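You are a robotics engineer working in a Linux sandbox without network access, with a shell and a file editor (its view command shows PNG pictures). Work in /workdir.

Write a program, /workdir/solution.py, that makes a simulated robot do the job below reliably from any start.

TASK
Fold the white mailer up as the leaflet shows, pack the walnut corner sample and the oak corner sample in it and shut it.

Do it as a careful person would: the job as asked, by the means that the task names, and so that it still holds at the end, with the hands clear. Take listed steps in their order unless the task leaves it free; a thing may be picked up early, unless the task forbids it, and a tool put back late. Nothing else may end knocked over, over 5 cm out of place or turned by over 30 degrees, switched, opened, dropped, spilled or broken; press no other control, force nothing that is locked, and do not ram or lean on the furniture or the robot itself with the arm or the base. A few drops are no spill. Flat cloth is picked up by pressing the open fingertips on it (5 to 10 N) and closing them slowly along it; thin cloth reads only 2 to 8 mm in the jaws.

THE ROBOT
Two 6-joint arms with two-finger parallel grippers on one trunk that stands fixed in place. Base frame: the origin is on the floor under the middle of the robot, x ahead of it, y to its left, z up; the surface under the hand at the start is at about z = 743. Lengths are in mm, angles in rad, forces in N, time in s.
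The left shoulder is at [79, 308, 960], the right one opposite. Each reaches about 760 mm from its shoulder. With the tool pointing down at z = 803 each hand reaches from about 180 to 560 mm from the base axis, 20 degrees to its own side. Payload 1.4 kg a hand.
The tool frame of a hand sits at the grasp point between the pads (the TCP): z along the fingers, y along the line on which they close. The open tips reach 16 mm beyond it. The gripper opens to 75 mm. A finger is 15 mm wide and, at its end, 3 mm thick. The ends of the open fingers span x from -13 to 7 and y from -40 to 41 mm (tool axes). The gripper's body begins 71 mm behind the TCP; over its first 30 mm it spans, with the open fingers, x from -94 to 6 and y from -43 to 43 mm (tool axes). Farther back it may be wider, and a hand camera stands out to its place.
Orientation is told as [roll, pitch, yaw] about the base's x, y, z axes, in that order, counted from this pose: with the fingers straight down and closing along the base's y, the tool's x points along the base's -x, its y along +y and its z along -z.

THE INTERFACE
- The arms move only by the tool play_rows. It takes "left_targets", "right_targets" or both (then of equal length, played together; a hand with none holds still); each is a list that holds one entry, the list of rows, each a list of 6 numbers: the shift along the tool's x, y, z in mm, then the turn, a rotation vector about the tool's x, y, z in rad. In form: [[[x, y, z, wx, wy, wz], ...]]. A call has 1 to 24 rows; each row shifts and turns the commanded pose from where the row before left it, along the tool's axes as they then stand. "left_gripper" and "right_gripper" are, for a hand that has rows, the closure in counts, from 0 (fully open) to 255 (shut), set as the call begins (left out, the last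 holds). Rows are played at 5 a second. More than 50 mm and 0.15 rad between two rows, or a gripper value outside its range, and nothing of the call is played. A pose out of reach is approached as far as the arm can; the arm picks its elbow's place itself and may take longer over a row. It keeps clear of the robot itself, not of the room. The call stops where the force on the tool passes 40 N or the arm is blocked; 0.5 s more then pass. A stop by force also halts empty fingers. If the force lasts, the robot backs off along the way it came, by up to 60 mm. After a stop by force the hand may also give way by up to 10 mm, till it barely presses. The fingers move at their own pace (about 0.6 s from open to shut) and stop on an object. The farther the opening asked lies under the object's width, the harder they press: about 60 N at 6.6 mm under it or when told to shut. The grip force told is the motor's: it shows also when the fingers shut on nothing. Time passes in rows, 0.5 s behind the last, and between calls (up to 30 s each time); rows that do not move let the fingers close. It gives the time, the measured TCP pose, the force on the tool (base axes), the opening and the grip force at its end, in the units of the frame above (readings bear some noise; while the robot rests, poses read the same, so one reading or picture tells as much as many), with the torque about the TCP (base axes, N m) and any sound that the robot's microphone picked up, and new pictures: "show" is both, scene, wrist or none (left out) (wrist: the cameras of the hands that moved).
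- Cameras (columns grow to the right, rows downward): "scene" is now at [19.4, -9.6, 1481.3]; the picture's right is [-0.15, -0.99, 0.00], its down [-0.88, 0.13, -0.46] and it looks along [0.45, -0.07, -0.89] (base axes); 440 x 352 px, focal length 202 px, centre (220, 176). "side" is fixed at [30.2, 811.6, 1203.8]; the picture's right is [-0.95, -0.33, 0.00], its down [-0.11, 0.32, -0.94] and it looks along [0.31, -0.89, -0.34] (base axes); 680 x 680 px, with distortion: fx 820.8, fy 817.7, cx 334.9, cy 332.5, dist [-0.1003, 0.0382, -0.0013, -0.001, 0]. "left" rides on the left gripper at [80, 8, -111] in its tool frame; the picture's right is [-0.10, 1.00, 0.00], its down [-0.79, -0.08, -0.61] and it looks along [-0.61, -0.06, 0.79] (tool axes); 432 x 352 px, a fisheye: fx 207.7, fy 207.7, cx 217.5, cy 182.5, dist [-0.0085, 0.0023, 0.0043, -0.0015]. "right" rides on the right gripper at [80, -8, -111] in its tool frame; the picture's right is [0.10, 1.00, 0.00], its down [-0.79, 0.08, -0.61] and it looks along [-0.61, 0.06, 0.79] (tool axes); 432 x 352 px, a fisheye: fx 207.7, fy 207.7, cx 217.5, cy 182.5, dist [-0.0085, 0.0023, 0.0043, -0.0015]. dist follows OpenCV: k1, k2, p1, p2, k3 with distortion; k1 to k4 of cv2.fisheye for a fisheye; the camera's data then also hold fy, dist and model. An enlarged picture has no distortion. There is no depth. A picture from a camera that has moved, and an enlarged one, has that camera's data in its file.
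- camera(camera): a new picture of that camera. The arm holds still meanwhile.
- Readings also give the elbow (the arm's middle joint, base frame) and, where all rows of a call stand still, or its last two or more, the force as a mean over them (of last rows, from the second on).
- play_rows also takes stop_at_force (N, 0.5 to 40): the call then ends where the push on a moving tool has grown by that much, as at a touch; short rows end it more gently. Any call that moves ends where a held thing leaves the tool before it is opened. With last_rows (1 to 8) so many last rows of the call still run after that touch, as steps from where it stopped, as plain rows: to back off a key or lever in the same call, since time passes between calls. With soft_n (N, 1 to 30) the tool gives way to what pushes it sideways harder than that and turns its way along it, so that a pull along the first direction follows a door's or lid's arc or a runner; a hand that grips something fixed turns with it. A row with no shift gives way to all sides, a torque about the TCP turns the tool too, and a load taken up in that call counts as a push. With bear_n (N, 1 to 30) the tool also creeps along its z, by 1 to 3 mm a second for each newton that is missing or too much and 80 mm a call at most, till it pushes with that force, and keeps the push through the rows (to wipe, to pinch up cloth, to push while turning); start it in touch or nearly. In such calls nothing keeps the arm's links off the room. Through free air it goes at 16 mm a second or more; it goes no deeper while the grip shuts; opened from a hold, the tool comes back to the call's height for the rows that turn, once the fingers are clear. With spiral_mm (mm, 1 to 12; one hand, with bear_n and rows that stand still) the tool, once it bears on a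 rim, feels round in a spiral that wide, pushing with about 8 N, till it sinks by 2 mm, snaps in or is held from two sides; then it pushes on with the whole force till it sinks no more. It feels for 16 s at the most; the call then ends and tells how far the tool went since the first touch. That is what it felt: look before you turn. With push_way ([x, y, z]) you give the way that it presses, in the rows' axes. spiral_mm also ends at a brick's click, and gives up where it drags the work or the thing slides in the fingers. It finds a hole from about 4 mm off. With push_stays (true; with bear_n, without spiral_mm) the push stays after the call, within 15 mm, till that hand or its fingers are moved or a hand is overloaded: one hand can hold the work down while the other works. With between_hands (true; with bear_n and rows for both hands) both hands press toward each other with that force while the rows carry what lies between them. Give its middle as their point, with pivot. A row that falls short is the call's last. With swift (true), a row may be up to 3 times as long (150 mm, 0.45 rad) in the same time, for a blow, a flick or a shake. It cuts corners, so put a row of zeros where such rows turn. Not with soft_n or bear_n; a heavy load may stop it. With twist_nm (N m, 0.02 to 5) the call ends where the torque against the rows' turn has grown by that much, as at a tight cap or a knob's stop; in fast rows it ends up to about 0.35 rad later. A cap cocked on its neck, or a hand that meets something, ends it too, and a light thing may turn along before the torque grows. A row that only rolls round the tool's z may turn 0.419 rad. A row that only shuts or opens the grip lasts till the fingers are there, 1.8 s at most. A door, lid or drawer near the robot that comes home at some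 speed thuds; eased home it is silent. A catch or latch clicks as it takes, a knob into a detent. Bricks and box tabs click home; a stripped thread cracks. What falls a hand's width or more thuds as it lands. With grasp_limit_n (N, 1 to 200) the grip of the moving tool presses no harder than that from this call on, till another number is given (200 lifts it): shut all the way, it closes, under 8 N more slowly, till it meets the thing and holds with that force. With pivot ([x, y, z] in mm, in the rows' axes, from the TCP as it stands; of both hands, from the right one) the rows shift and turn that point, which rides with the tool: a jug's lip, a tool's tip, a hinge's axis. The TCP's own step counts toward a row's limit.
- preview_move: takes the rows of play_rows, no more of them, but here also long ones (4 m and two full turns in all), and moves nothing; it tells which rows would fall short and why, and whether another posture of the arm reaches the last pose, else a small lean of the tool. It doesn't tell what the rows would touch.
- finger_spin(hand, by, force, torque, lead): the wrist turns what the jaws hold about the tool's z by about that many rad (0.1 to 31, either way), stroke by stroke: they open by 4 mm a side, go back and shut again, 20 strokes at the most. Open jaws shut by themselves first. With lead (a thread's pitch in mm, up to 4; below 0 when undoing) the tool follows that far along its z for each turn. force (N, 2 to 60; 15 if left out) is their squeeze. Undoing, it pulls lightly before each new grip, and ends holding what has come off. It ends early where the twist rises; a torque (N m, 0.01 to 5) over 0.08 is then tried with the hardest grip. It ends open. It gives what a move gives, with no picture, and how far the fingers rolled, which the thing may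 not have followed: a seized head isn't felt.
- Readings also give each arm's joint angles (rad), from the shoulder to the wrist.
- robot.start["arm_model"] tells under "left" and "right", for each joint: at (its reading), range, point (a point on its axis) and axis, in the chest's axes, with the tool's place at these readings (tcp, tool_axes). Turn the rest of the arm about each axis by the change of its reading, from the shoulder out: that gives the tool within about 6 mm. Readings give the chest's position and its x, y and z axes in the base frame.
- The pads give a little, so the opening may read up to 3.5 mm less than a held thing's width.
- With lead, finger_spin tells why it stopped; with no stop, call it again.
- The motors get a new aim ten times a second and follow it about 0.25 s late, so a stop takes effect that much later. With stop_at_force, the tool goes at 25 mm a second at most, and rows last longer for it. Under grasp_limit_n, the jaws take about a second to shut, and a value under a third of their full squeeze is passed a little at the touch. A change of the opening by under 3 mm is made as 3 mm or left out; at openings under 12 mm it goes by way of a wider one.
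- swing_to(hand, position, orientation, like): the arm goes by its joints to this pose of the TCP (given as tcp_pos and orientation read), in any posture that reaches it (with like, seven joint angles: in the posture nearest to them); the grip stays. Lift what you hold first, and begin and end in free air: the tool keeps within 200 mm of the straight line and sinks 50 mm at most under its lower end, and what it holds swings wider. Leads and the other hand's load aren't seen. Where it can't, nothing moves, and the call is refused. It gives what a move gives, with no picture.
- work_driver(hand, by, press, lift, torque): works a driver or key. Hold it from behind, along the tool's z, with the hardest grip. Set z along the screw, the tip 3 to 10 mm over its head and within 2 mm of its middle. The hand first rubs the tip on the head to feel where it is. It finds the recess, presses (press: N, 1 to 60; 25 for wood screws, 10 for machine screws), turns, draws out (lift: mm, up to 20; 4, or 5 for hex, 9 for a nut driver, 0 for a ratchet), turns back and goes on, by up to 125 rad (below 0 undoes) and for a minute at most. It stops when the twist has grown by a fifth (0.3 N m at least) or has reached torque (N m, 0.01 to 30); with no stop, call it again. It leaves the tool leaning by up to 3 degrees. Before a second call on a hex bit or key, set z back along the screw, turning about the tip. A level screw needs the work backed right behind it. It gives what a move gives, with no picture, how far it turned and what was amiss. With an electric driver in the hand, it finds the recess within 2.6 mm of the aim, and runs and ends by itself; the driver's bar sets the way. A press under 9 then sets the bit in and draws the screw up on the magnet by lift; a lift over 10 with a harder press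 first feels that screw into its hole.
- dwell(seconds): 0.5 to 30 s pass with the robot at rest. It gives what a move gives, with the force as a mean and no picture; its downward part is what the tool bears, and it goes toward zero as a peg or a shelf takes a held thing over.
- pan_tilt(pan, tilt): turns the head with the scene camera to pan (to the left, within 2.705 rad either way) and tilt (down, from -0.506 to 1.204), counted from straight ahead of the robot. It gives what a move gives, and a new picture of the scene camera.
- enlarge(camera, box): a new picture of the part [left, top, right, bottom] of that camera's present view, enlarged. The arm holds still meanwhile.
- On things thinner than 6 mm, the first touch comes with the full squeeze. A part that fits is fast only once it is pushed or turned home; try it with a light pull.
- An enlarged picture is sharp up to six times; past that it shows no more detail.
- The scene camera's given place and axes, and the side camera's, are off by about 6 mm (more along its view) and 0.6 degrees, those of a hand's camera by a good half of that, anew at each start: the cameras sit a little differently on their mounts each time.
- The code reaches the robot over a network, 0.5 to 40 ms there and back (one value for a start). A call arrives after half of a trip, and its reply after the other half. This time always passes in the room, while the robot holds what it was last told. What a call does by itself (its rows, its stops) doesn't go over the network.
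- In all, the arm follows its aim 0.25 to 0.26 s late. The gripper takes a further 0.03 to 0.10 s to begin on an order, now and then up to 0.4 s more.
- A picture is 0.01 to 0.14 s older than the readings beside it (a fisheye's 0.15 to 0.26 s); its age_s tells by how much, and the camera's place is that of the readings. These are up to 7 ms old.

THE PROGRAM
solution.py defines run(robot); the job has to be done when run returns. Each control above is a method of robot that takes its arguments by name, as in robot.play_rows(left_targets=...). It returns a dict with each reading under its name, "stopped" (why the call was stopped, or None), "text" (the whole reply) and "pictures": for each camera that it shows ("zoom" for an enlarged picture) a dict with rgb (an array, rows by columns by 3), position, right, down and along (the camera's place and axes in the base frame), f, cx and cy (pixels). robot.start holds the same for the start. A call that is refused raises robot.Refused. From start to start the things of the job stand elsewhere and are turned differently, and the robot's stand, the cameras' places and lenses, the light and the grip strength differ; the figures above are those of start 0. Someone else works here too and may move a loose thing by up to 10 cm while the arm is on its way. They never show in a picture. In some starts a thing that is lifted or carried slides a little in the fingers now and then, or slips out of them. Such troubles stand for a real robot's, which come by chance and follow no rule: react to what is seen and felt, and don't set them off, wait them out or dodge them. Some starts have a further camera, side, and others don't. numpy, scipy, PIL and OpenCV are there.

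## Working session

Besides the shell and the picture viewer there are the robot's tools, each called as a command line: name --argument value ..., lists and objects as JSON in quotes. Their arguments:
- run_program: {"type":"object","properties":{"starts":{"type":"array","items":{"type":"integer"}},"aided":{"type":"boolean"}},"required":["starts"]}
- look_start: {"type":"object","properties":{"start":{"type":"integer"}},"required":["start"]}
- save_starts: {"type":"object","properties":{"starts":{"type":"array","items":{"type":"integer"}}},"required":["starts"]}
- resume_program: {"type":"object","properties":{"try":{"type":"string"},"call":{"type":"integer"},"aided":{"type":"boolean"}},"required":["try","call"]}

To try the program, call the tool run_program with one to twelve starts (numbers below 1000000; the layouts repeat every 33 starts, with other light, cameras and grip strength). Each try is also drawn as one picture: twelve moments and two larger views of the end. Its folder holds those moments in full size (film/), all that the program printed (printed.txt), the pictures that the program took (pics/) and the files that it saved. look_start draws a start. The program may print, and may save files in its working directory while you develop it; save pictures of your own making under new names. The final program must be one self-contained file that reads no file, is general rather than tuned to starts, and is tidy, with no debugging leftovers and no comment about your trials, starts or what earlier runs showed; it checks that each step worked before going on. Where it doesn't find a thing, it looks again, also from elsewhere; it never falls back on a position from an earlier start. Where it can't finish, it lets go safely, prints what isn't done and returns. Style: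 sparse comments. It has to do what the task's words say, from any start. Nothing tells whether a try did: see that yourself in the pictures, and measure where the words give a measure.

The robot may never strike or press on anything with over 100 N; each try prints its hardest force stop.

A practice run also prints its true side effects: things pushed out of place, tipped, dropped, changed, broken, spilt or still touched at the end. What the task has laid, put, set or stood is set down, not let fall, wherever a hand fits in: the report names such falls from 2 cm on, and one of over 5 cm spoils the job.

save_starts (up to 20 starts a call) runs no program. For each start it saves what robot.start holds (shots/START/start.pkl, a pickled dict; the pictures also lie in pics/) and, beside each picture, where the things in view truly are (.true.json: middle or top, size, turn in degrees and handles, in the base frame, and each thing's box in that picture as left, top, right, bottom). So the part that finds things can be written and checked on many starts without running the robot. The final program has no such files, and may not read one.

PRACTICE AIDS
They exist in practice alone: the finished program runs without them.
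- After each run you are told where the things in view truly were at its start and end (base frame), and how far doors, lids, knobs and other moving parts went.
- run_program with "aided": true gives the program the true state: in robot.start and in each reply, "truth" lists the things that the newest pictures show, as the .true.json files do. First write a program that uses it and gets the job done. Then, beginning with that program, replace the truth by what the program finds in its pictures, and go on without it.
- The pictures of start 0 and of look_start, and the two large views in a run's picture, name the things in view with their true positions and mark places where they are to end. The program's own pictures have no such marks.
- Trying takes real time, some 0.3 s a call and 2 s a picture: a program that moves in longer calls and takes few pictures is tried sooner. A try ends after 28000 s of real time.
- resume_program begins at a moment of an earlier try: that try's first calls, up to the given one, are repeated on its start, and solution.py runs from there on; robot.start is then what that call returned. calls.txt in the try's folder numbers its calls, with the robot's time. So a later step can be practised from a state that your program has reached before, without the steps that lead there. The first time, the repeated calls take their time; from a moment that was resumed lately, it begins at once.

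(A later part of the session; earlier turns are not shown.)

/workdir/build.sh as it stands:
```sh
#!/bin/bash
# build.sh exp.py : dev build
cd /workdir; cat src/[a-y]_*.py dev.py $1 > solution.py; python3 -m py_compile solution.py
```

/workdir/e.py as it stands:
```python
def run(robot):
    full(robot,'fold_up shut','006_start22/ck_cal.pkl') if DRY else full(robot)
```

```bash
cd /workdir && ls src && wc -l src/* lib0.py e.py && cat go.sh && cat src/g_fold.py
```

```text
a_kin.py
b_cam.py
c_box.py
d_see.py
e_arm.py
f_cell.py
g_fold.py
h_carry.py
i_job.py
  120 src/a_kin.py
   41 src/b_cam.py
   94 src/c_box.py
  173 src/d_see.py
  383 src/e_arm.py
  204 src/f_cell.py
  366 src/g_fold.py
  247 src/h_carry.py
  184 src/i_job.py
  119 lib0.py
    2 e.py
 1933 total
#!/bin/bash
cd /workdir; cat lib0.py e.py > exp.py; ./build.sh exp.py && python3 dry.py 2>&1 | tail -25
# Rolling a side: angles of its two creases, the fingers' places on the inner and outer wall, push inward and down.
ROLL = ((3, 18, 17, 36, 3, 2), (15, 30, 17, 34, 5.5, 3), (35, 38, 17, 30, 5, 5), (60, 40, 16, 26, 4, 7),
        (80, 35, 15, 23, 4, 11), (95, 28, 15, 22, 4, 16), (95, 40, 28, 24, 3, 5), (92, 58, 50, 14, 1, 3))


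def crease_moment(width, angle):
    return width * (0.6 + 0.003 * angle)


def outward(panel):
    return np.cross(EZ, PANELS[panel][2])


def across(out, lean, side, flip):
    """Jaws that close along `out`; the wrist leans by `lean` toward `out` and by `side` toward the camera."""
    heading = deg(np.arctan2(out[1], out[0])) + 90 * flip
    return turn(np.cross(EZ, out) * rad(lean)) @ tool_axes(heading, side, heading + 180)


def backed(T, by):
    return T @ frame(None, (0, 0, -by))


def outer_pad(R, out, opening):
    """The lowest corner of the pad that lies toward `out`, in the tool's axes."""
    return vec(np.clip(-40 * R[2, 0], -6, 6), opening / 2 * np.sign(R[:, 1] @ out), 16)


class Folder(Bench):
    """The single folds. Places and directions are in the axes of the mailer's base."""

    def spot(self, panel, point, angles=None):
        return apply(panel_frames(np.eye(4), {**self.angles, **(angles or {})})[panel], point)

    def at(self, place, R, point=TIP):
        return self.box @ frame(R, vec(*place) - R @ point)

    def way(self, direction):
        return np.asarray(direction, float) @ self.box[:3, :3].T

    def where(self, hand, point=TIP):
        return apply(inverse(self.box) @ self.arms[hand].pose, point)

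    def reach(self, hand, T, over, opening, within=None):
        self.travel(hand, T, self.table + over - 16, opening)
        if within:
            self.settle(hand, within=within)

    def stroke(self, hand, pose, force, steps, speed=50., **options):
        return self.move({hand: [pose(t) for t in steps]}, speed, {hand: self.way([force(t) for t in steps])}, **options)

    def press(self, hand, place, R, over, force=20.):
        self.arms[hand].point = TIP
        T = self.at((*place, 0)[:3], R)
        self.reach(hand, shifted(T, 14 * EZ), over, 0, 2)
        self.move({hand: shifted(T, EZ)}, 20)
        self.move({}, pushes={hand: -force * EZ})

    def hold_base(self, hand):
        s = SIDE[hand]
        self.press(hand, (0, 45 * s), tool_axes(-90 * s, 22, 90 * s), 120)

    def lift_off(self, hand, by=(0, 0, 60)):
        self.move({}, pushes={hand: NO_PUSH})
        self.move({hand: shifted(self.arms[hand].goal, self.way(by))}, 100)

    def stand_by(self, hand):
        s = SIDE[hand]
        if self.arms[hand].push.any():
            self.move({}, pushes={hand: NO_PUSH})
        self.travel(hand, self.at((-30, 230 * s, 130), tool_axes(-90 * s, 22, 90 * s)), self.table + 95)

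    def pry(self, hand, panel, edge, flip, side, angle, squeeze=10, weight=18., over=60):
        """One finger stands behind the crease; the other takes the flat panel by its edge and tips it up."""
        arm, out = self.arms[hand], outward(panel)
        R = across(out, 3, side, flip)
        pad, edge = outer_pad(R, out, 75), vec(*edge, -HALF) + 3.5 * out
        arm.point = pad * (1, 0, 1)
        self.reach(hand, self.at(edge + 8 * EZ, R, pad), over, 75, 1.5)
        self.move({hand: self.at(edge - 1.5 * EZ, R, pad)}, 20)
        self.move({}, pushes={hand: -8 * EZ})
        self.grip({hand: 64})
        heel = pad * (1, -arm.opening / 75, 1)
        arm.point = heel * (1, 0.75, 1)
        self.move({}, pushes={hand: -weight * EZ})
        r = self.grip({hand: 35}, grasp_limit_n=squeeze)
        LOG('pry', self.where(hand, heel * (1, -1, 1)) - edge + 3.5 * out, arm.opening, r[hand + '_grasp_force'])
        if arm.opening < 50:
            return False
        arm.point = heel
        self.move({hand: [self.at(self.where(hand, heel), across(out, -t, side, flip), heel) for t in (0, angle / 2, angle)]}, 35)
        return arm.opening > 42

    def end_pry(self, hand, panel):
        self.grip({hand: 75})
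        T = shifted(self.arms[hand].goal, self.way(25 * EZ + 4 * outward(panel)))
        self.move({hand: [T, shifted(T, 25 * EZ)]}, 60, {hand: [NO_PUSH] * 2})

    def pry_side(self, hand):
        s = SIDE[hand]
        held = self.pry(hand, hand + ' inner', (-10, END_Y * s), -s, 0, 42)
        self.end_pry(hand, hand + ' inner')
        return held

    def pry_front(self):
        held = self.pry('left', 'front', (-129.7, 50), 1, 20, 32, 14, 22)
        self.end_pry('left', 'front')
        return held

    def fold_front(self):
        """A pad lifts the loosened wall by its edge and bends it far over, since it springs back."""
        arm, edge, begin = self.arms['left'], vec(-129.7, 62, -HALF), self.angles['front']

        def pose(t, off=0.):
            place = (self.spot('front', edge, {'front': t}) - 13 * EZ if t < 85 else
                     self.spot('front', edge + 13 * EX, {'front': t}))
            R = across(-EX, np.interp(t, (30, 60, 90, 150), (6, 12, 4, -8)), 18, 1)
            return self.at((place[0] - off, place[1], max(place[2], 0.5)), R, arm.point)

        def force(t):
            return vec(np.interp(t, (10, 30, 60, 85, 140), (9, 7.5, 5, 3.8, 2.5)), 0, np.interp(t, (30, 90, 140), (1, 0, -4)))

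        R = across(-EX, 0, 18, 1)
        arm.point = outer_pad(R, -EX, 64)
        self.reach('left', shifted(pose(begin, 6), 4 * EZ), 70, 64, 2)
        self.move({'left': [pose(begin, 5), pose(begin, -1)]}, 20)
        self.move({}, pushes={'left': self.way(force(begin))})
        self.stroke('left', pose, force, np.linspace(begin, max(begin, 75), 8)[1:], 40)
        SEE(self, 'left', 75)
        arm.point = outer_pad(R, -EX, 25)
        self.stroke('left', pose, force, (84, 92, 100, 110, 120, 130, 140, 148), 40, openings={'left': 25})
        SEE(self, 'left', 'front peak')
        self.robot.dwell(seconds=10)
        self.stroke('left', pose, lambda t: force(t) * (t - 90) / 70, (135, 120, 105, 95), 40)
        self.move({'left': [pose(85), pose(72), pose(65, 6)]}, 15, {'left': [NO_PUSH] * 3})
        self.lift_off('left')

    def pin(self, t, y=None, off=0.):
        """The shut left fingers, lying under the lid while the back wall stands at t."""
        def by(angles, values):
            return np.interp(t, angles, values)
        point = (by((30, 70), (186, 172)), y or by((10, 28), (128, 84)), by((28, 80), (-22, -3)) - off)
        R = tool_axes(by((30, 90), (8, -5)), by((10, 28, 50, 130), (57, 80, 78, 70)), by((30, 90), (98, 85)))
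        return self.at(self.spot('back', point, {'back': t}), R, vec(6, 0, 16))

    def slip_under_lid(self):
        self.arms['left'].point = vec(6, 0, 16)
        self.reach('left', self.pin(11, 175), 120, 0, 3)
        held = self.pry('right', 'back', (126.5, -120), 1, 15, 17, 14, 22, 120)
        SEE(self, 'right', 'pried')
        if held:
            self.move({'left': [self.pin(11), self.pin(14)]}, 50)
        self.end_pry('right', 'back')
        return held

    def push_back(self, begin, end):
        def force(t):
            return vec(-np.sin(rad(t)), 0, np.cos(rad(t))) * np.interp(t - begin, (0, 40), (0.8, 2.4))
        self.stroke('left', self.pin, force, np.linspace(begin, end, 10)[1:])
        SEE(self, 'left', 'back peak')

    def fold_back(self):
        self.hold_base('right')
        self.push_back(14, 88)
        self.move({'left': [self.pin(t) for t in (70, 55, 42)]}, 80, {'left': NO_PUSH})
        self.lift_off('right')
        self.press('right', (-20, -163), tool_axes(0, 35, -90), 90, 24)
        self.look()
        self.push_back(42, 146)
        self.robot.dwell(seconds=10)
        self.move({'left': [self.pin(t) for t in (130, 115, 100, 88)]}, 40, {'left': NO_PUSH})
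        self.move({'left': [self.pin(80), self.pin(70)]}, 12)
        self.move({'left': [self.pin(62, 84, 10), self.pin(62, 190, 10)]}, 100)

    def fold_ear(self, hand, wall):
        s, name, arm = SIDE[hand], f'{hand} {wall} ear', self.arms[hand]
        arm.point = vec(-7, 0, 16)

        def pose(t, off=0.):
            place = self.spot(name, (96 if wall == 'back' else -96, 155 * s, -4 - off), {name: t})
            return self.at(place, tool_axes(-95 * s, np.interp(t, (20, 80), (48, 42)), 95 * s), arm.point)

        def force(t):
            return panel_frames(np.eye(4), {**self.angles, name: t})[name][:3, 2] * crease_moment(57, t) / 50

        begin = self.angles.get(name, 0)
        self.reach(hand, shifted(pose(begin, 16), self.way((0, 25 * s, 50))), 130, 0)
        self.move({hand: pose(begin, 16)}, 80)
        self.stroke(hand, pose, force, [*np.linspace(begin, 150, 10), 135, 115, 100])
        self.move({hand: [pose(85), pose(70)]}, 15, {hand: [NO_PUSH] * 2})
        self.move({hand: shifted(pose(70, 10), 70 * EZ)}, 100)

    def clamp_ears(self, hand):
        """The jaws draw the two ears of one side together and down, which holds both walls upright."""
        s, arm = SIDE[hand], self.arms[hand]
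        corners = np.array([self.spot(f'{hand} {wall} ear', (x, 150 * s, 0)) for wall, x in (('front', -121), ('back', 121))])
        y, z, R = corners[:, 1].mean(), corners[:, 2].max(), tool_axes(90 * s, 52, 90 * s)
        arm.point = vec(-22, 0, -6)
        self.reach(hand, self.at((0, y, z + 14), R, arm.point), 130, 75, 2.5)
        self.move({hand: self.at((0, y, z - 3), R, arm.point)}, 20, {hand: -3 * EZ})
        SEE(self, hand, 'on')
        for opening, y in ((62, 112), (50, 105), (40, 98), (32, 92), (30, 86)):
            self.move({hand: self.at((0, y * s, min(z, 42 + opening / 3)), R, arm.point)}, 20, {hand: -8 * EZ}, {hand: opening})
            SEE(self, hand, opening, (20, 0, 30))
        self.move({}, pushes={hand: -22 * EZ})

    def side_pose(self, hand, y, z, lean, point=TIP):
        s = SIDE[hand]
        return self.at((-15, s * y, z), across(s * EY, lean, np.interp(lean, (20, 60), (20, 10)), -s), point)

    def behind_side(self, hand, t):
        radius, a = np.interp(t, (0, 15, 80), (88, 50, 54)), rad(t)
        return self.side_pose(hand, WALL_Y + radius * np.cos(a) + 3 * np.sin(a),
                              max(4, radius * np.sin(a) - 6 * np.cos(a)), np.interp(t, (10, 40), (62, 78)))

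    def raise_side(self, hand, begin):
        def force(t):
            return vec(0, -SIDE[hand] * 2.5, 1.5 * np.cos(rad(t))) * min(1, (t - begin) / 15)
        for t in np.linspace(begin, 90, 7):
            self.stroke(hand, lambda t: self.behind_side(hand, t), force, [t])
            SIDES(self, hand, t)
        SEE(self, hand, 'raised', (0, 100 * SIDE[hand], 50))

    def roll_side(self, hand):
        """One finger stays on the outer wall; the other wipes the inner wall over and down."""
        s, arm = SIDE[hand], self.arms[hand]

        def jaws(top, inner, along, height):
            angles = {hand + ' outer': 90, hand + ' top': top, hand + ' inner': inner}
            tips = self.spot(hand + ' inner', (0, s * (INNER_Y + along), -HALF), angles), vec(0, s * (WALL_Y + HALF), height)
            span, middle = tips[0] - tips[1], np.mean(tips, 0)
            return self.side_pose(hand, s * middle[1], middle[2], deg(np.arctan2(span[2], -s * span[1]))), np.linalg.norm(span)

        T, opening = jaws(*ROLL[0][:4])
        self.move({hand: shifted(T, self.way(12 * s * EY))}, 40, {hand: NO_PUSH})
        self.grip({hand: opening})
        for *shape, inward, down in ROLL:
            T, opening = jaws(*shape)
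            r = self.move({hand: T}, 35, {hand: self.way((0, -s * inward, -down))}, {hand: opening}, grasp_limit_n=20)
            SEE(self, hand, f'{shape} {opening:.0f} {r[hand+"_grasp_force"]}', (0, 100 * s, 50))

    def squeeze_side(self, hand):
        """The tabs scrape over the base; tilting the shut jaws then draws them into the slots' mouths."""
        out, top, self.heard = self.way((0, SIDE[hand], 0)), vec(-13, 0, -18), ''
        self.move({hand: self.side_pose(hand, 97, 13, -8)}, 20, {hand: 2 * out}, {hand: 34})
        self.move({hand: self.side_pose(hand, 103, 14, -3)}, 20, {hand: 3 * out}, {hand: 0}, grasp_limit_n=200)
        SIDES(self, hand, 'squeezed')
        closed = self.arms[hand].opening < 13
        self.move({hand: self.side_pose(hand, 105, 50, -15, top)}, 20, {hand: -12 * EZ})
        SIDES(self, hand, 'tilted')
        self.move({}, pushes={hand: -5 * EZ})
        self.move({hand: self.side_pose(hand, 105, 20, 0)}, 40, {hand: NO_PUSH}, {hand: 45})
        SIDES(self, hand, 'open')
        self.lift_off(hand)
        return closed

    def click_side(self, hand):
        s = SIDE[hand]
        self.press(hand, (0, 99 * s, 65), tool_axes(-90 * s, 18, 155 * s), 70, 24)
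        SIDES(self, hand, self.heard)
        return self.heard.count('click') >= 2

    def spread_ears(self, hand):
        """The jaws pass between the two ears and open, which bends both far over."""
        s, arm = SIDE[hand], self.arms[hand]
        arm.point = vec(6, 0, 0)

        def go(y, opening, speed, push=0.):
            T = self.at((0, s * y, 35), tool_axes(90 * s, 10, 90 * s), arm.point)
            self.move({hand: T}, speed, {hand: self.way((0, -s * push, 0))}, {hand: opening})
            SEE(self, hand, y)
        self.reach(hand, self.at((0, s * 140, 35), tool_axes(90 * s, 10, 90 * s), arm.point), 90, 36, 2.5)
        for step in ((85, 36, 50, 3), (70, 55, 30, 3), (52, 75, 30, 2), (70, 75, 20), (85, 55, 15), (130, 40, 15)):
            go(*step)

    def back_lid(self, hand):
        """Presses the base down, with the wrist as a stop before the upright lid."""
        self.press(hand, (-18, 30 * SIDE[hand]), tool_axes(0, 10, 180), 85)

    def flap_pose(self, hand, panel, t, opening, off=0.):
        """The jaws astride a wing's crease, with the front pad's end on the wing."""
        s = SIDE[hand]
        R, point = tool_axes(90 * s, 55, 90 * s), (203, 135 * s, -HALF - off)
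        self.arms[hand].point = vec(3, -np.sign(R[0, 1]) * opening / 2, 16)
        return self.at(self.spot(panel, point, {panel: t}), R, self.arms[hand].point)

    def squeeze_flap(self, hand, panel, push):
        for t in (130, 150, 175):
            opening = 42 * np.sin(rad(t)) + 2 if t < 170 else 0
            self.move({hand: self.flap_pose(hand, panel, t, max(opening, 8))}, 30,
                      {hand: self.way(push) * (175 - t) / 50}, {hand: opening})
            SEE(self, hand, t, (50, 0, 130))

    def free_flap(self, hand, panel):
        for t, opening in ((150, 26), (130, 44), (110, 64), (85, 75)):
            self.move({hand: self.flap_pose(hand, panel, t, opening)}, 20, {hand: NO_PUSH}, {hand: opening})
            SEE(self, hand, t, (50, 0, 130))
        self.move({hand: backed(self.arms[hand].goal, 50)}, 80)

    def fold_wing(self, hand):
        panel = hand + ' wing'
        begin = self.angles.get(panel, 0)

        def force(t):
            return 2.2 * vec(-np.cos(rad(t - 10)), -SIDE[hand] * np.sin(rad(t - 10)), 0)

        T = self.flap_pose(hand, panel, begin, 58, 18)
        self.reach(hand, backed(T, 50), 0, 58)
        self.move({hand: T}, 80)
        self.stroke(hand, lambda t: self.flap_pose(hand, panel, t, 58), force, np.linspace(begin, 112, 8)[1:])
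        self.squeeze_flap(hand, panel, (0, -2 * SIDE[hand], 0))

    def fold_tuck(self, hand):
        """One hand pinches the tuck flap and turns it level; the other takes it over and lays it against the lid."""
        s, lid = SIDE[hand], self.angles['lid']
        grasp = turn(EY * np.pi / 2) @ tool_axes(-90 * s, 78, 90 * s)
        self.arms[hand].point = TIP

        def pose(t):
            return panel_frames(self.box, {**self.angles, 'lid': lid - t / 9, 'tuck': t})['tuck'] @ frame(grasp, vec(283, 64 * s, 0) - grasp @ TIP)

        self.reach(hand, backed(pose(0), 60), 0, 60)
        self.move({hand: pose(0)}, 60)
        self.settle(hand, within=3)
        self.grip({hand: 0})
        self.move({}, pushes={hand: -7 * EZ})
        turns = range(10, 95, 12)
        self.move({hand: [pose(t) for t in turns]}, 80)
        self.angles.update(lid=lid - turns[-1] / 9, tuck=turns[-1])
        SEE(self, hand, 'twist', (50, 0, 130))

    def lid_jaws(self, hand, lid, tuck, on_tuck, gap=0.):
        """The jaws astride the edge where lid and tuck flap meet: pose and opening."""
        s, angles = SIDE[hand], {'lid': lid, 'tuck': tuck}
        tips = (self.spot('lid', (TUCK_X - np.interp(lid, (0, 60), (max(10, tuck - 102), 36)), 20 * s, -HALF - gap), angles),
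                self.spot('tuck', (TUCK_X + on_tuck, 20 * s, -HALF), angles))
        span = tips[0] - tips[1]
        R = turn(-EY * np.arctan2(span[2], span[0])) @ tool_axes(-87 * s, np.interp(lid, (0, 50), (62, 40)), 95 * s)
        self.arms[hand].point = vec(5, 0, 16)
        return self.at(np.mean(tips, 0), R, self.arms[hand].point), np.linalg.norm(span)

    def take_over(self, hand):
        other, lid, tuck = OTHER[hand], self.angles['lid'], self.angles['tuck']
        T, opening = self.lid_jaws(hand, lid, tuck, 41, 12)
        self.reach(hand, shifted(T, 22 * EZ), 0, opening, 2.5)
        self.move({hand: T}, 20, {hand: -8 * EZ})
        SEE(self, hand, 'on', (50, 0, 130))
        self.move({}, pushes={other: NO_PUSH}, openings={other: 24})
        self.move({other: backed(self.arms[other].goal, 60)}, 80)
        SEE(self, hand, 'taken', (50, 0, 130))
        self.stand_by(other)

    def shut_lid(self, hand):
        begin = self.angles['lid']
        for lid in np.r_[np.linspace(begin, 60, 5), 69]:
            T, opening = self.lid_jaws(hand, lid, 124, 37)
            self.move({hand: T}, 40, {hand: -np.interp(lid, (0, 60), (6, 2)) * EZ}, {hand: opening})
            SEE(self, hand, lid, (0, 0, 100))
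        for lid, tuck, along in ((74, 116, 30), (77, 100, 24), (80, 75, 20), (84, 40, 18), (90, 10, 16)):
            T, opening = self.lid_jaws(hand, lid, tuck, along)
            self.move({hand: T}, 30, {hand: -3 * EZ}, {hand: opening})
            SEE(self, hand, lid, (0, 0, 60))
        self.move({}, pushes={hand: -7 * EZ})
        SEE(self, hand, 'home', (0, 0, 60))
```

```bash
cd /workdir && cat src/i_job.py && cat lib0.py && cat e.py
```

```text
class Job(Carrier):
    """The folds in the leaflet's order, each looked at and repeated till it has worked."""

    def until(self, what, done, act, tries=4, look=None):
        for _ in range(tries):
            if done():
                return
            STAGE(self, what)
            try:
                act()
            except Trouble as trouble:
                LOG('TROUBLE', trouble, [f'{f.name}:{f.lineno}' for f in traceback.extract_tb(trouble.__traceback__)[1:]])
                self.withdraw()
            (look or self.look)()
        if not done():
            raise Trouble(f'could not {what}')

    def withdraw(self):
        self.carrying = False
        for hand in SIDE:
            self.lift_off(hand)
            if hand in self.astray:
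                self.renew_command(hand)
        self.rest()

    def tune_arms(self):
        for hand in SIDE:
            if not (self.calibrate(hand) or self.find_blank() or self.calibrate(hand)):
                raise Trouble(f'the {hand} hand\'s camera does not show the mailer')

    def set_up(self):
        pose, share = match_blank(self.overview(), self.head, self.table)
        self.middle_y = pose[1, 3] if share > 0.5 else 0.
        self.rest()
        self.find_blank()
        self.survey()
        self.tune_arms()
        self.find_samples()
        self.arrange()

    def arrange(self):
        goal = self.work_place()
        LOG('goal', goal[:2, 3], heading_of(goal), self.awkwardness(goal), self.awkwardness(self.box))

        def well_placed():
            return np.sqrt(self.awkwardness(self.box)) < np.sqrt(self.awkwardness(goal)) + 0.8

        in_place = well_placed()
        route = [self.box] if in_place else self.route(goal)
        kept_clear = self.plan.filled([apply(route[-1], zone) for zone in LOW_ZONES])
        kept_clear |= self.plan.distance(np.max([self.blank_cover(pose) for pose in route], 0)) < 15
        self.until('put the samples aside', lambda: not self.in_the_way(kept_clear), lambda: self.park(kept_clear), 8, self.find_samples)
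        if not in_place:
            self.until('slide the mailer within reach', well_placed, lambda: self.slide(self.route(goal)), 8, self.find_blank)
            self.tune_arms()

    def look_inside(self):
        self.look()
        self.find_samples()

    def fill(self):
        self.rest()
        self.look_inside()
        self.until('pack the samples', lambda: all(map(self.in_tray, self.samples)), self.pack, 9, self.look_inside)

    def bend(self, hand):
        return self.angles[hand + ' top'] + self.angles[hand + ' inner']

    def loosen_side(self, hand):
        self.pry_side(hand)
        self.angles.update({hand + ' top': 3, hand + ' inner': 18})
        self.rest(hand)

    def loosen_front(self):
        self.pry_front()
        self.angles['front'] = 10
        self.move({'left': shifted(self.arms['left'].goal, self.way((0, 40, 20)))}, 100)

    def raise_front(self):
        self.press('right', (30, -50), tool_axes(100, 45, -100), 110, 22)
        self.look()
        self.fold_front()
        self.angles['front'] = 80
        self.lift_off('right')

    def raise_back(self):
        if self.slip_under_lid() or DRY:
            self.angles['back'] = 14
            self.look()
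            self.fold_back()
            self.angles['back'] = 78
            self.lift_off('right')

    def turn_ears(self, hand):
        self.stand_by(hand)
        self.hold_base(OTHER[hand])
        self.look()
        for wall in ('back', 'front'):
            if self.angles[f'{hand} {wall} ear'] < 60:
                self.fold_ear(hand, wall)
                self.angles[f'{hand} {wall} ear'] = 75

    def lift_side(self, hand):
        self.arms[hand].point = TIP
        self.reach(hand, self.side_pose(hand, 255, 5, 62), 90, 0, 2)
        self.look()
        self.raise_side(hand, 0)
        self.angles.update({hand + ' outer': 90, hand + ' front ear': 90, hand + ' back ear': 90})

    def lock_left(self):
        self.stand_by('left')
        self.hold_base('right')
        self.lift_side('left')
        self.move({'left': [self.behind_side('left', t) for t in (70, 50, 35)]}, 60, {'left': NO_PUSH})
        self.angles['left outer'] = 40
        self.lift_off('right', (0, 0, 110))
        self.look()
        self.clamp_ears('right')
        self.angles.update(front=90, back=90)
        self.look()
        self.raise_side('left', 35)
        self.roll_side('left')
        self.angles.update({'left outer': 90, 'left top': 90, 'left inner': 90})
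        self.squeeze_side('left')
        self.locked['left'] = self.click_side('left') or DRY
        self.move({}, pushes={'right': -5 * EZ})
        self.lift_off('right', (0, 0, 40))
        self.lift_off('left', (0, 0, 15))

    def lock_right(self):
        self.press('left', (-10, 101, 65), tool_axes(90, 35, 90), 80, 20)
        self.spread_ears('right')
        self.lift_off('right')
        self.lift_off('left', (0, 0, 20))
        self.angles.update({'right front ear': 88, 'right back ear': 88})
        self.look()
        self.press('left', (-5, 55), across(EY, 14, 8, -1), 95, 24)
        self.lift_side('right')
        self.look()
        self.roll_side('right')
        self.angles.update({'right top': 90, 'right inner': 90})
        self.squeeze_side('right')
        self.stand_by('left')
        self.locked['right'] = self.click_side('right') or DRY
        self.lift_off('right')

    def turn_wing(self, hand):
        other = OTHER[hand]
        self.stand_by(hand)
        self.back_lid(other)
        self.fold_wing(hand)
        self.free_flap(hand, hand + ' wing')
        self.angles[hand + ' wing'] = 90
        self.lift_off(other, (-10, 0, 85))
        self.stand_by(other)

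    def fold_up(self):
        angles = self.angles
        self.locked = dict.fromkeys(SIDE, False)
        for hand in ('right', 'left'):
            self.until(f'loosen the {hand} side', lambda: self.bend(hand) > 12, lambda: self.loosen_side(hand))
        self.until('loosen the front wall', lambda: angles['front'] > 7, self.loosen_front)
        self.until('raise the front wall', lambda: angles['front'] > 68, self.raise_front)
        self.until('raise the back wall', lambda: angles['back'] > 66, self.raise_back)
        for hand in SIDE:
            self.until(f'turn the {hand} ears in', lambda: min(angles[hand + ' front ear'], angles[hand + ' back ear']) > 60,
                       lambda: self.turn_ears(hand))
        self.until('lock the left side', lambda: self.locked['left'], self.lock_left, 1)
        self.until('lock the right side', lambda: self.locked['right'], self.lock_right, 1)
        for hand in ('right', 'left'):
            self.until(f'fold the {hand} wing', lambda: angles[hand + ' wing'] > 83, lambda: self.turn_wing(hand))

    def close_lid(self):
        self.fold_tuck('left')
        self.take_over('right')
        self.shut_lid('right')
        self.angles.update(lid=90, tuck=90)
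        self.lift_off('right', (0, 0, 70))
        self.rest()

    def shut(self):
        self.until('shut the lid', lambda: self.angles['lid'] > 86, self.close_lid, 1)


import sys
L,R='left','right'
def tip(b,h): a=b.arms[h]; return apply(inverse(b.box)@a.pose,a.point),b.box[:3,:3].T@a.force
def TRACK(b):
    b.overview(); T=Spy.truth; m=T['white mailer']; n=m['n']; A,B=[vec(0,0)],[m['centre'][:2]]
    for k,t in T.items():
        if k in NAMES and t['n']>=n-1: b.angles[NAMES[k]]=t['now']
    F=panel_frames(np.eye(4),b.angles)
    for k,p in (('front wall',(-66.5,0)),('back wall',(66.5,0)),('left outer wall',(0,108.2)),('right outer wall',(0,-108.2)),('lid',(129.5,0)),('left wall top',(0,171.4)),('right wall top',(0,-171.4))):
        if k in T and T[k]['n']==n: A.append(apply(F[NAMES[k]],(*p,0))[:2]); B.append(T[k]['pivot'][:2])
    A,B=np.array(A),np.array(B)
    x=least_squares(lambda x:np.r_[(apply(flat_pose(x[0],x[1],0,x[2]),np.c_[A,0*A[:,0]])[:,:2]-B).ravel(),x[2]-m['yaw']-90],[*m['centre'][:2],m['yaw']+90]).x
    T=flat_pose(x[0],x[1],0,x[2])
    if not hasattr(b,'t0'): b.t0=b.box@inverse(T)
    b.box=b.t0@T
def why(b,h,T,op=0):
    B=b.arms[h].balls(T,op); j,m=b.arms[h].joints_for(T)
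    return '%4.0f %4.0f %4.0f'%(200*m,min(99,(slab_distance(B[:,:3])-B[:,3]).min()),min(99,(B[:,2]-B[:,3]).min()-b.table))
def cloud(op):
    P=[]
    for l in np.arange(0,80,5.):
        th=np.interp(l,(0,30,75),(2.3,7.5,28)); x0=np.interp(l,(0,55),(-7,-57))
        P+=[(x,s*(op/2+y),16-l,0 if l<38 else 1) for x in np.linspace(x0,6,2+int(l/10)) for y in (0,th) for s in (1,-1)]
    P+=[(x,y,z,2) for x in np.linspace(-94,6,12) for y in np.linspace(-43,43,10) for z in (-71,-86)]
    P+=[(-44+31*np.cos(a),31*np.sin(a),z,3) for a in np.arange(0,6.28,.3) for z in np.arange(-95,-200,-10)]
    P+=[(x,0,-115,4) for x in range(-10,80,6)]+[(87+x,y,-115+z,4) for x in (-14,0,14) for y in (-22,-11,0,11,22) for z in (-14,0,14)]
    P=np.array(P,float); return P[:,:3],P[:,3].astype(int)
def card_distance(F,name,pts):
    q=apply(inverse(F[name]),pts); O=PANELS[name][3]; a=O[:,:2]; d=np.roll(a,-1,0)-a
    t=np.clip(((q[:,None,:2]-a)*d).sum(2)/(d*d).sum(1),0,1); e=np.linalg.norm(q[:,None,:2]-a-t[...,None]*d,axis=2).min(1)
    return np.hypot(np.where(inside(O,q),0,e),q[:,2])-HALF
def touch(b,h,T,op=0,box=None,lim=8,**ang):
    F=panel_frames(b.box if box is None else box,{**b.angles,**{k.replace('_',' '):v for k,v in ang.items()}}); P,k=cloud(op); P=apply(T,P); out=[]
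    B=b.arms[h].balls(T,op)[-7:]
    for n in PANELS:
        d=card_distance(F,n,P)
        out+=[f"{w}/{n}:{d[k==i].min():.0f}" for i,w in enumerate(('tip','fing','palm','neck','cam')) if d[k==i].min()<lim]
        d=(card_distance(F,n,B[:,:3])-B[:,3]).min()
        if d<lim: out.append(f'arm/{n}:{d:.0f}')
    return ' '.join(out).replace('left ','L').replace('right ','R')
def start(robot,ck='006_start22/ck_cal.pkl'):
    b=RESUME(Spy(robot),Job,ck)
    if ck.startswith('006'):
        for a in b.arms.values(): a.way,a.friction=np.zeros(6),np.array([STICTION,STICTION])
    b.__dict__.setdefault('carrying',False)
    b.angles={**{k:0. for k in PANELS if k!="base"},**b.angles}
    return b
def _look(b,label=''):
    if DRY: return
    prior=(b.box.copy(),dict(b.angles)); n0=Spy.n; F=panel_frames(b.box,b.angles)
    pic=b.close_up(np.concatenate([apply(F[k],p[3]) for k,p in PANELS.items()]),6); TRACK(b)
    fresh={NAMES[k]:t['now'] for k,t in Spy.truth.items() if k in NAMES and t['n']>n0}
    b.angles.update({**prior[1],**fresh}); m=Spy.truth['white mailer']
    pickle.dump(dict(pic={**pic,'rgb':np.uint8(np.clip(pic['rgb'],0,255))},head=b.head,prior=prior,box=b.box,fresh=fresh,tilt=m['tilt'],stage=getattr(b,'stage',''),
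        parts=[p for a in b.arms.values() for p in a.parts()],samples=b.samples,fixtures=b.fixtures.astype('f2')[::3]),open(f'look_{Spy.n:04d}.pkl','wb'))
    D=inverse(prior[0])@b.box; short=lambda k:k.replace('left ','L').replace('right ','R').replace('front ear','fe').replace('back ear','be')
    LOG('look',f"moved({D[0,3]:.0f},{D[1,3]:.0f},{heading_of(D):.0f}) t{m['tilt']}",*[f'{short(k)}={v:.0f}' for k,v in fresh.items() if abs(v-prior[1][k])>2.5]); CHECK(b,Spy.n)
Folder.look=_look
def SEE(b,h,label,at=(0,0,30)):
    if not DRY: LOG(label,tip(b,h)[0],'to',apply(inverse(b.box)@b.arms[h].goal,b.arms[h].point),'op',b.arms[h].opening,' '.join(x for x in ANG(b,at).split() if '=' not in x or not ONLY or x.split('=')[0] in ONLY))
def HIT(b,h,T,op,label,lim=3,**ang):
    if DRY:
        s=touch(b,h,T,op,lim=lim,**ang).replace(' ear','ear')
        s=' '.join(x for x in s.split() if not x.startswith('tip') or int(x.split(':')[1])<-1)
        if s: print('   hit',label,s)
def clear(b,h,T,op,states,skip=('base',),tipl=0):
    P,k=cloud(op); P=apply(T,P[P[:,2]<=16-tipl]); B=b.arms[h].balls(T,op)[-7:]; best=(99,'')
    for st in states:
        F=panel_frames(b.box,{**b.angles,**st})
        for n in PANELS:
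            if n not in skip: best=min(best,(min(card_distance(F,n,P).min(),(card_distance(F,n,B[:,:3])-B[:,3]).min()),n))
    return best
ONLY=[]
def ZOOM(b,h,p,r,label):
    if DRY: return
    from PIL import Image, ImageDraw
    pic=b.hand_view(h); u,v=to_pixels(pic,apply(inverse(b.arms[h].camera)@b.box,p)); u=np.clip(u,r,432-r); v=np.clip(v,.8*r,352-.8*r)
    q=b.robot.enlarge(camera=h,box=[int(u-r),int(v-.8*r),int(u+r),int(v+.8*r)])['pictures']['zoom']
    im=Image.fromarray(q['rgb']).resize((480,384),Image.LANCZOS); ImageDraw.Draw(im).text((3,3),f'{Spy.n} {label}',fill=(255,255,0),font_size=16,stroke_width=1,stroke_fill=(0,0,0))
    im.save(f'snap_{Spy.n:04d}.jpg',quality=88)
def cam_pose(b,h,target,Rm,dist):
    a=b.arms[h]; M=nudge(a.mount,a.errors[12:18]); return b.at(target,Rm,M[:3,3]+dist*M[:3,2])
def RECT(b,h,p,half,label):
    if DRY: return
    from PIL import Image, ImageDraw
    pic=b.hand_view(h); V=inverse(b.arms[h].camera)@b.box; u,v=to_pixels(pic,apply(V,p)); r=max(36,1.3*half*207/apply(V,p)[2]); v=min(v,352-.8*r)
    q=b.robot.enlarge(camera=h,box=[int(u-r),int(v-.8*r),int(u+r),int(v+.8*r)])['pictures']['zoom']
    k=240/half; J,I=np.meshgrid(np.arange(480)-240,np.arange(384)-192); P=np.stack([p[0]+J/k,p[1]-I/k,p[2]+0*I],-1)
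    uv=to_pixels(q,apply(inverse(camera_frame(q))@camera_frame(pic)@V,P.reshape(-1,3))).reshape(384,480,2).astype('f')
    im=Image.fromarray(cv2.remap(q['rgb'],uv,None,cv2.INTER_CUBIC)); d=ImageDraw.Draw(im)
    for y in range(int(p[1]-half),int(p[1]+half)):
        i=192-(y-p[1])*k; d.line((0,i,20 if y%2 else 40,i),fill=(255,0,0))
        if y%2==0: d.text((42,i-6),str(y),fill=(255,0,0))
    im.save(f'snap_{Spy.n:04d}.jpg',quality=92)
def SIDES(b,h,t):
    if DRY: return
    s=ANG(b,(0,100*SIDE[h],50)); Z=b.box[:3,:3].T@b.arms[h].pose[:3,2]
    LOG(t,b.arms[h].force.round(),b.where(h),'lean %.0f'%deg(np.arctan2(-SIDE[h]*Z[1],-Z[2])),b.arms[h].opening,*[Spy.truth.get(h+' '+k,{}).get('now') for k in('outer wall','wall top','inner wall')],s[:14])
LAGS=[]
_send=Hands.send
def _spy_send(b,poses,*a,**k):
    r=_send(b,poses,*a,**k)
    if not DRY:
        st=[f.name for f in traceback.extract_stack()[-5:-1]]
        for h in poses: A=b.arms[h]; LAGS.append((Spy.n,h,st,A.aim.copy(),A.way.copy(),A.lag.copy(),A.push.copy(),A.lead.copy(),A.joints.copy()))
        pickle.dump(LAGS,open('lags.pkl','wb'))
    return r
Hands.send=_spy_send
def STAGE(b,what): b.stage=what; LOG('STAGE',what)
def RELAXED(b,h,T,P):
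    w=deg(turn_vector((inverse(T)@P)[:3,:3]))
    if np.linalg.norm(w)>6 and getattr(RELAXED,'n',0)<Spy.n-5: RELAXED.n=Spy.n; LOG('RELAXED',h,w.round(),[f.name for f in traceback.extract_stack()[-6:-2]])
def full(robot,steps='set_up look fold_up fill shut',ck=None):
    b=start(robot,ck) if ck else Job(Spy(robot))
    try:
        for f in steps.split(): getattr(b,f)()
        LOG('DONE')
    except Trouble as e: LOG('GAVE UP',e)
    except Exception: LOG('CRASH',traceback.format_exc()[-900:])
def run(robot):
    full(robot,'fold_up shut','006_start22/ck_cal.pkl') if DRY else full(robot)
```

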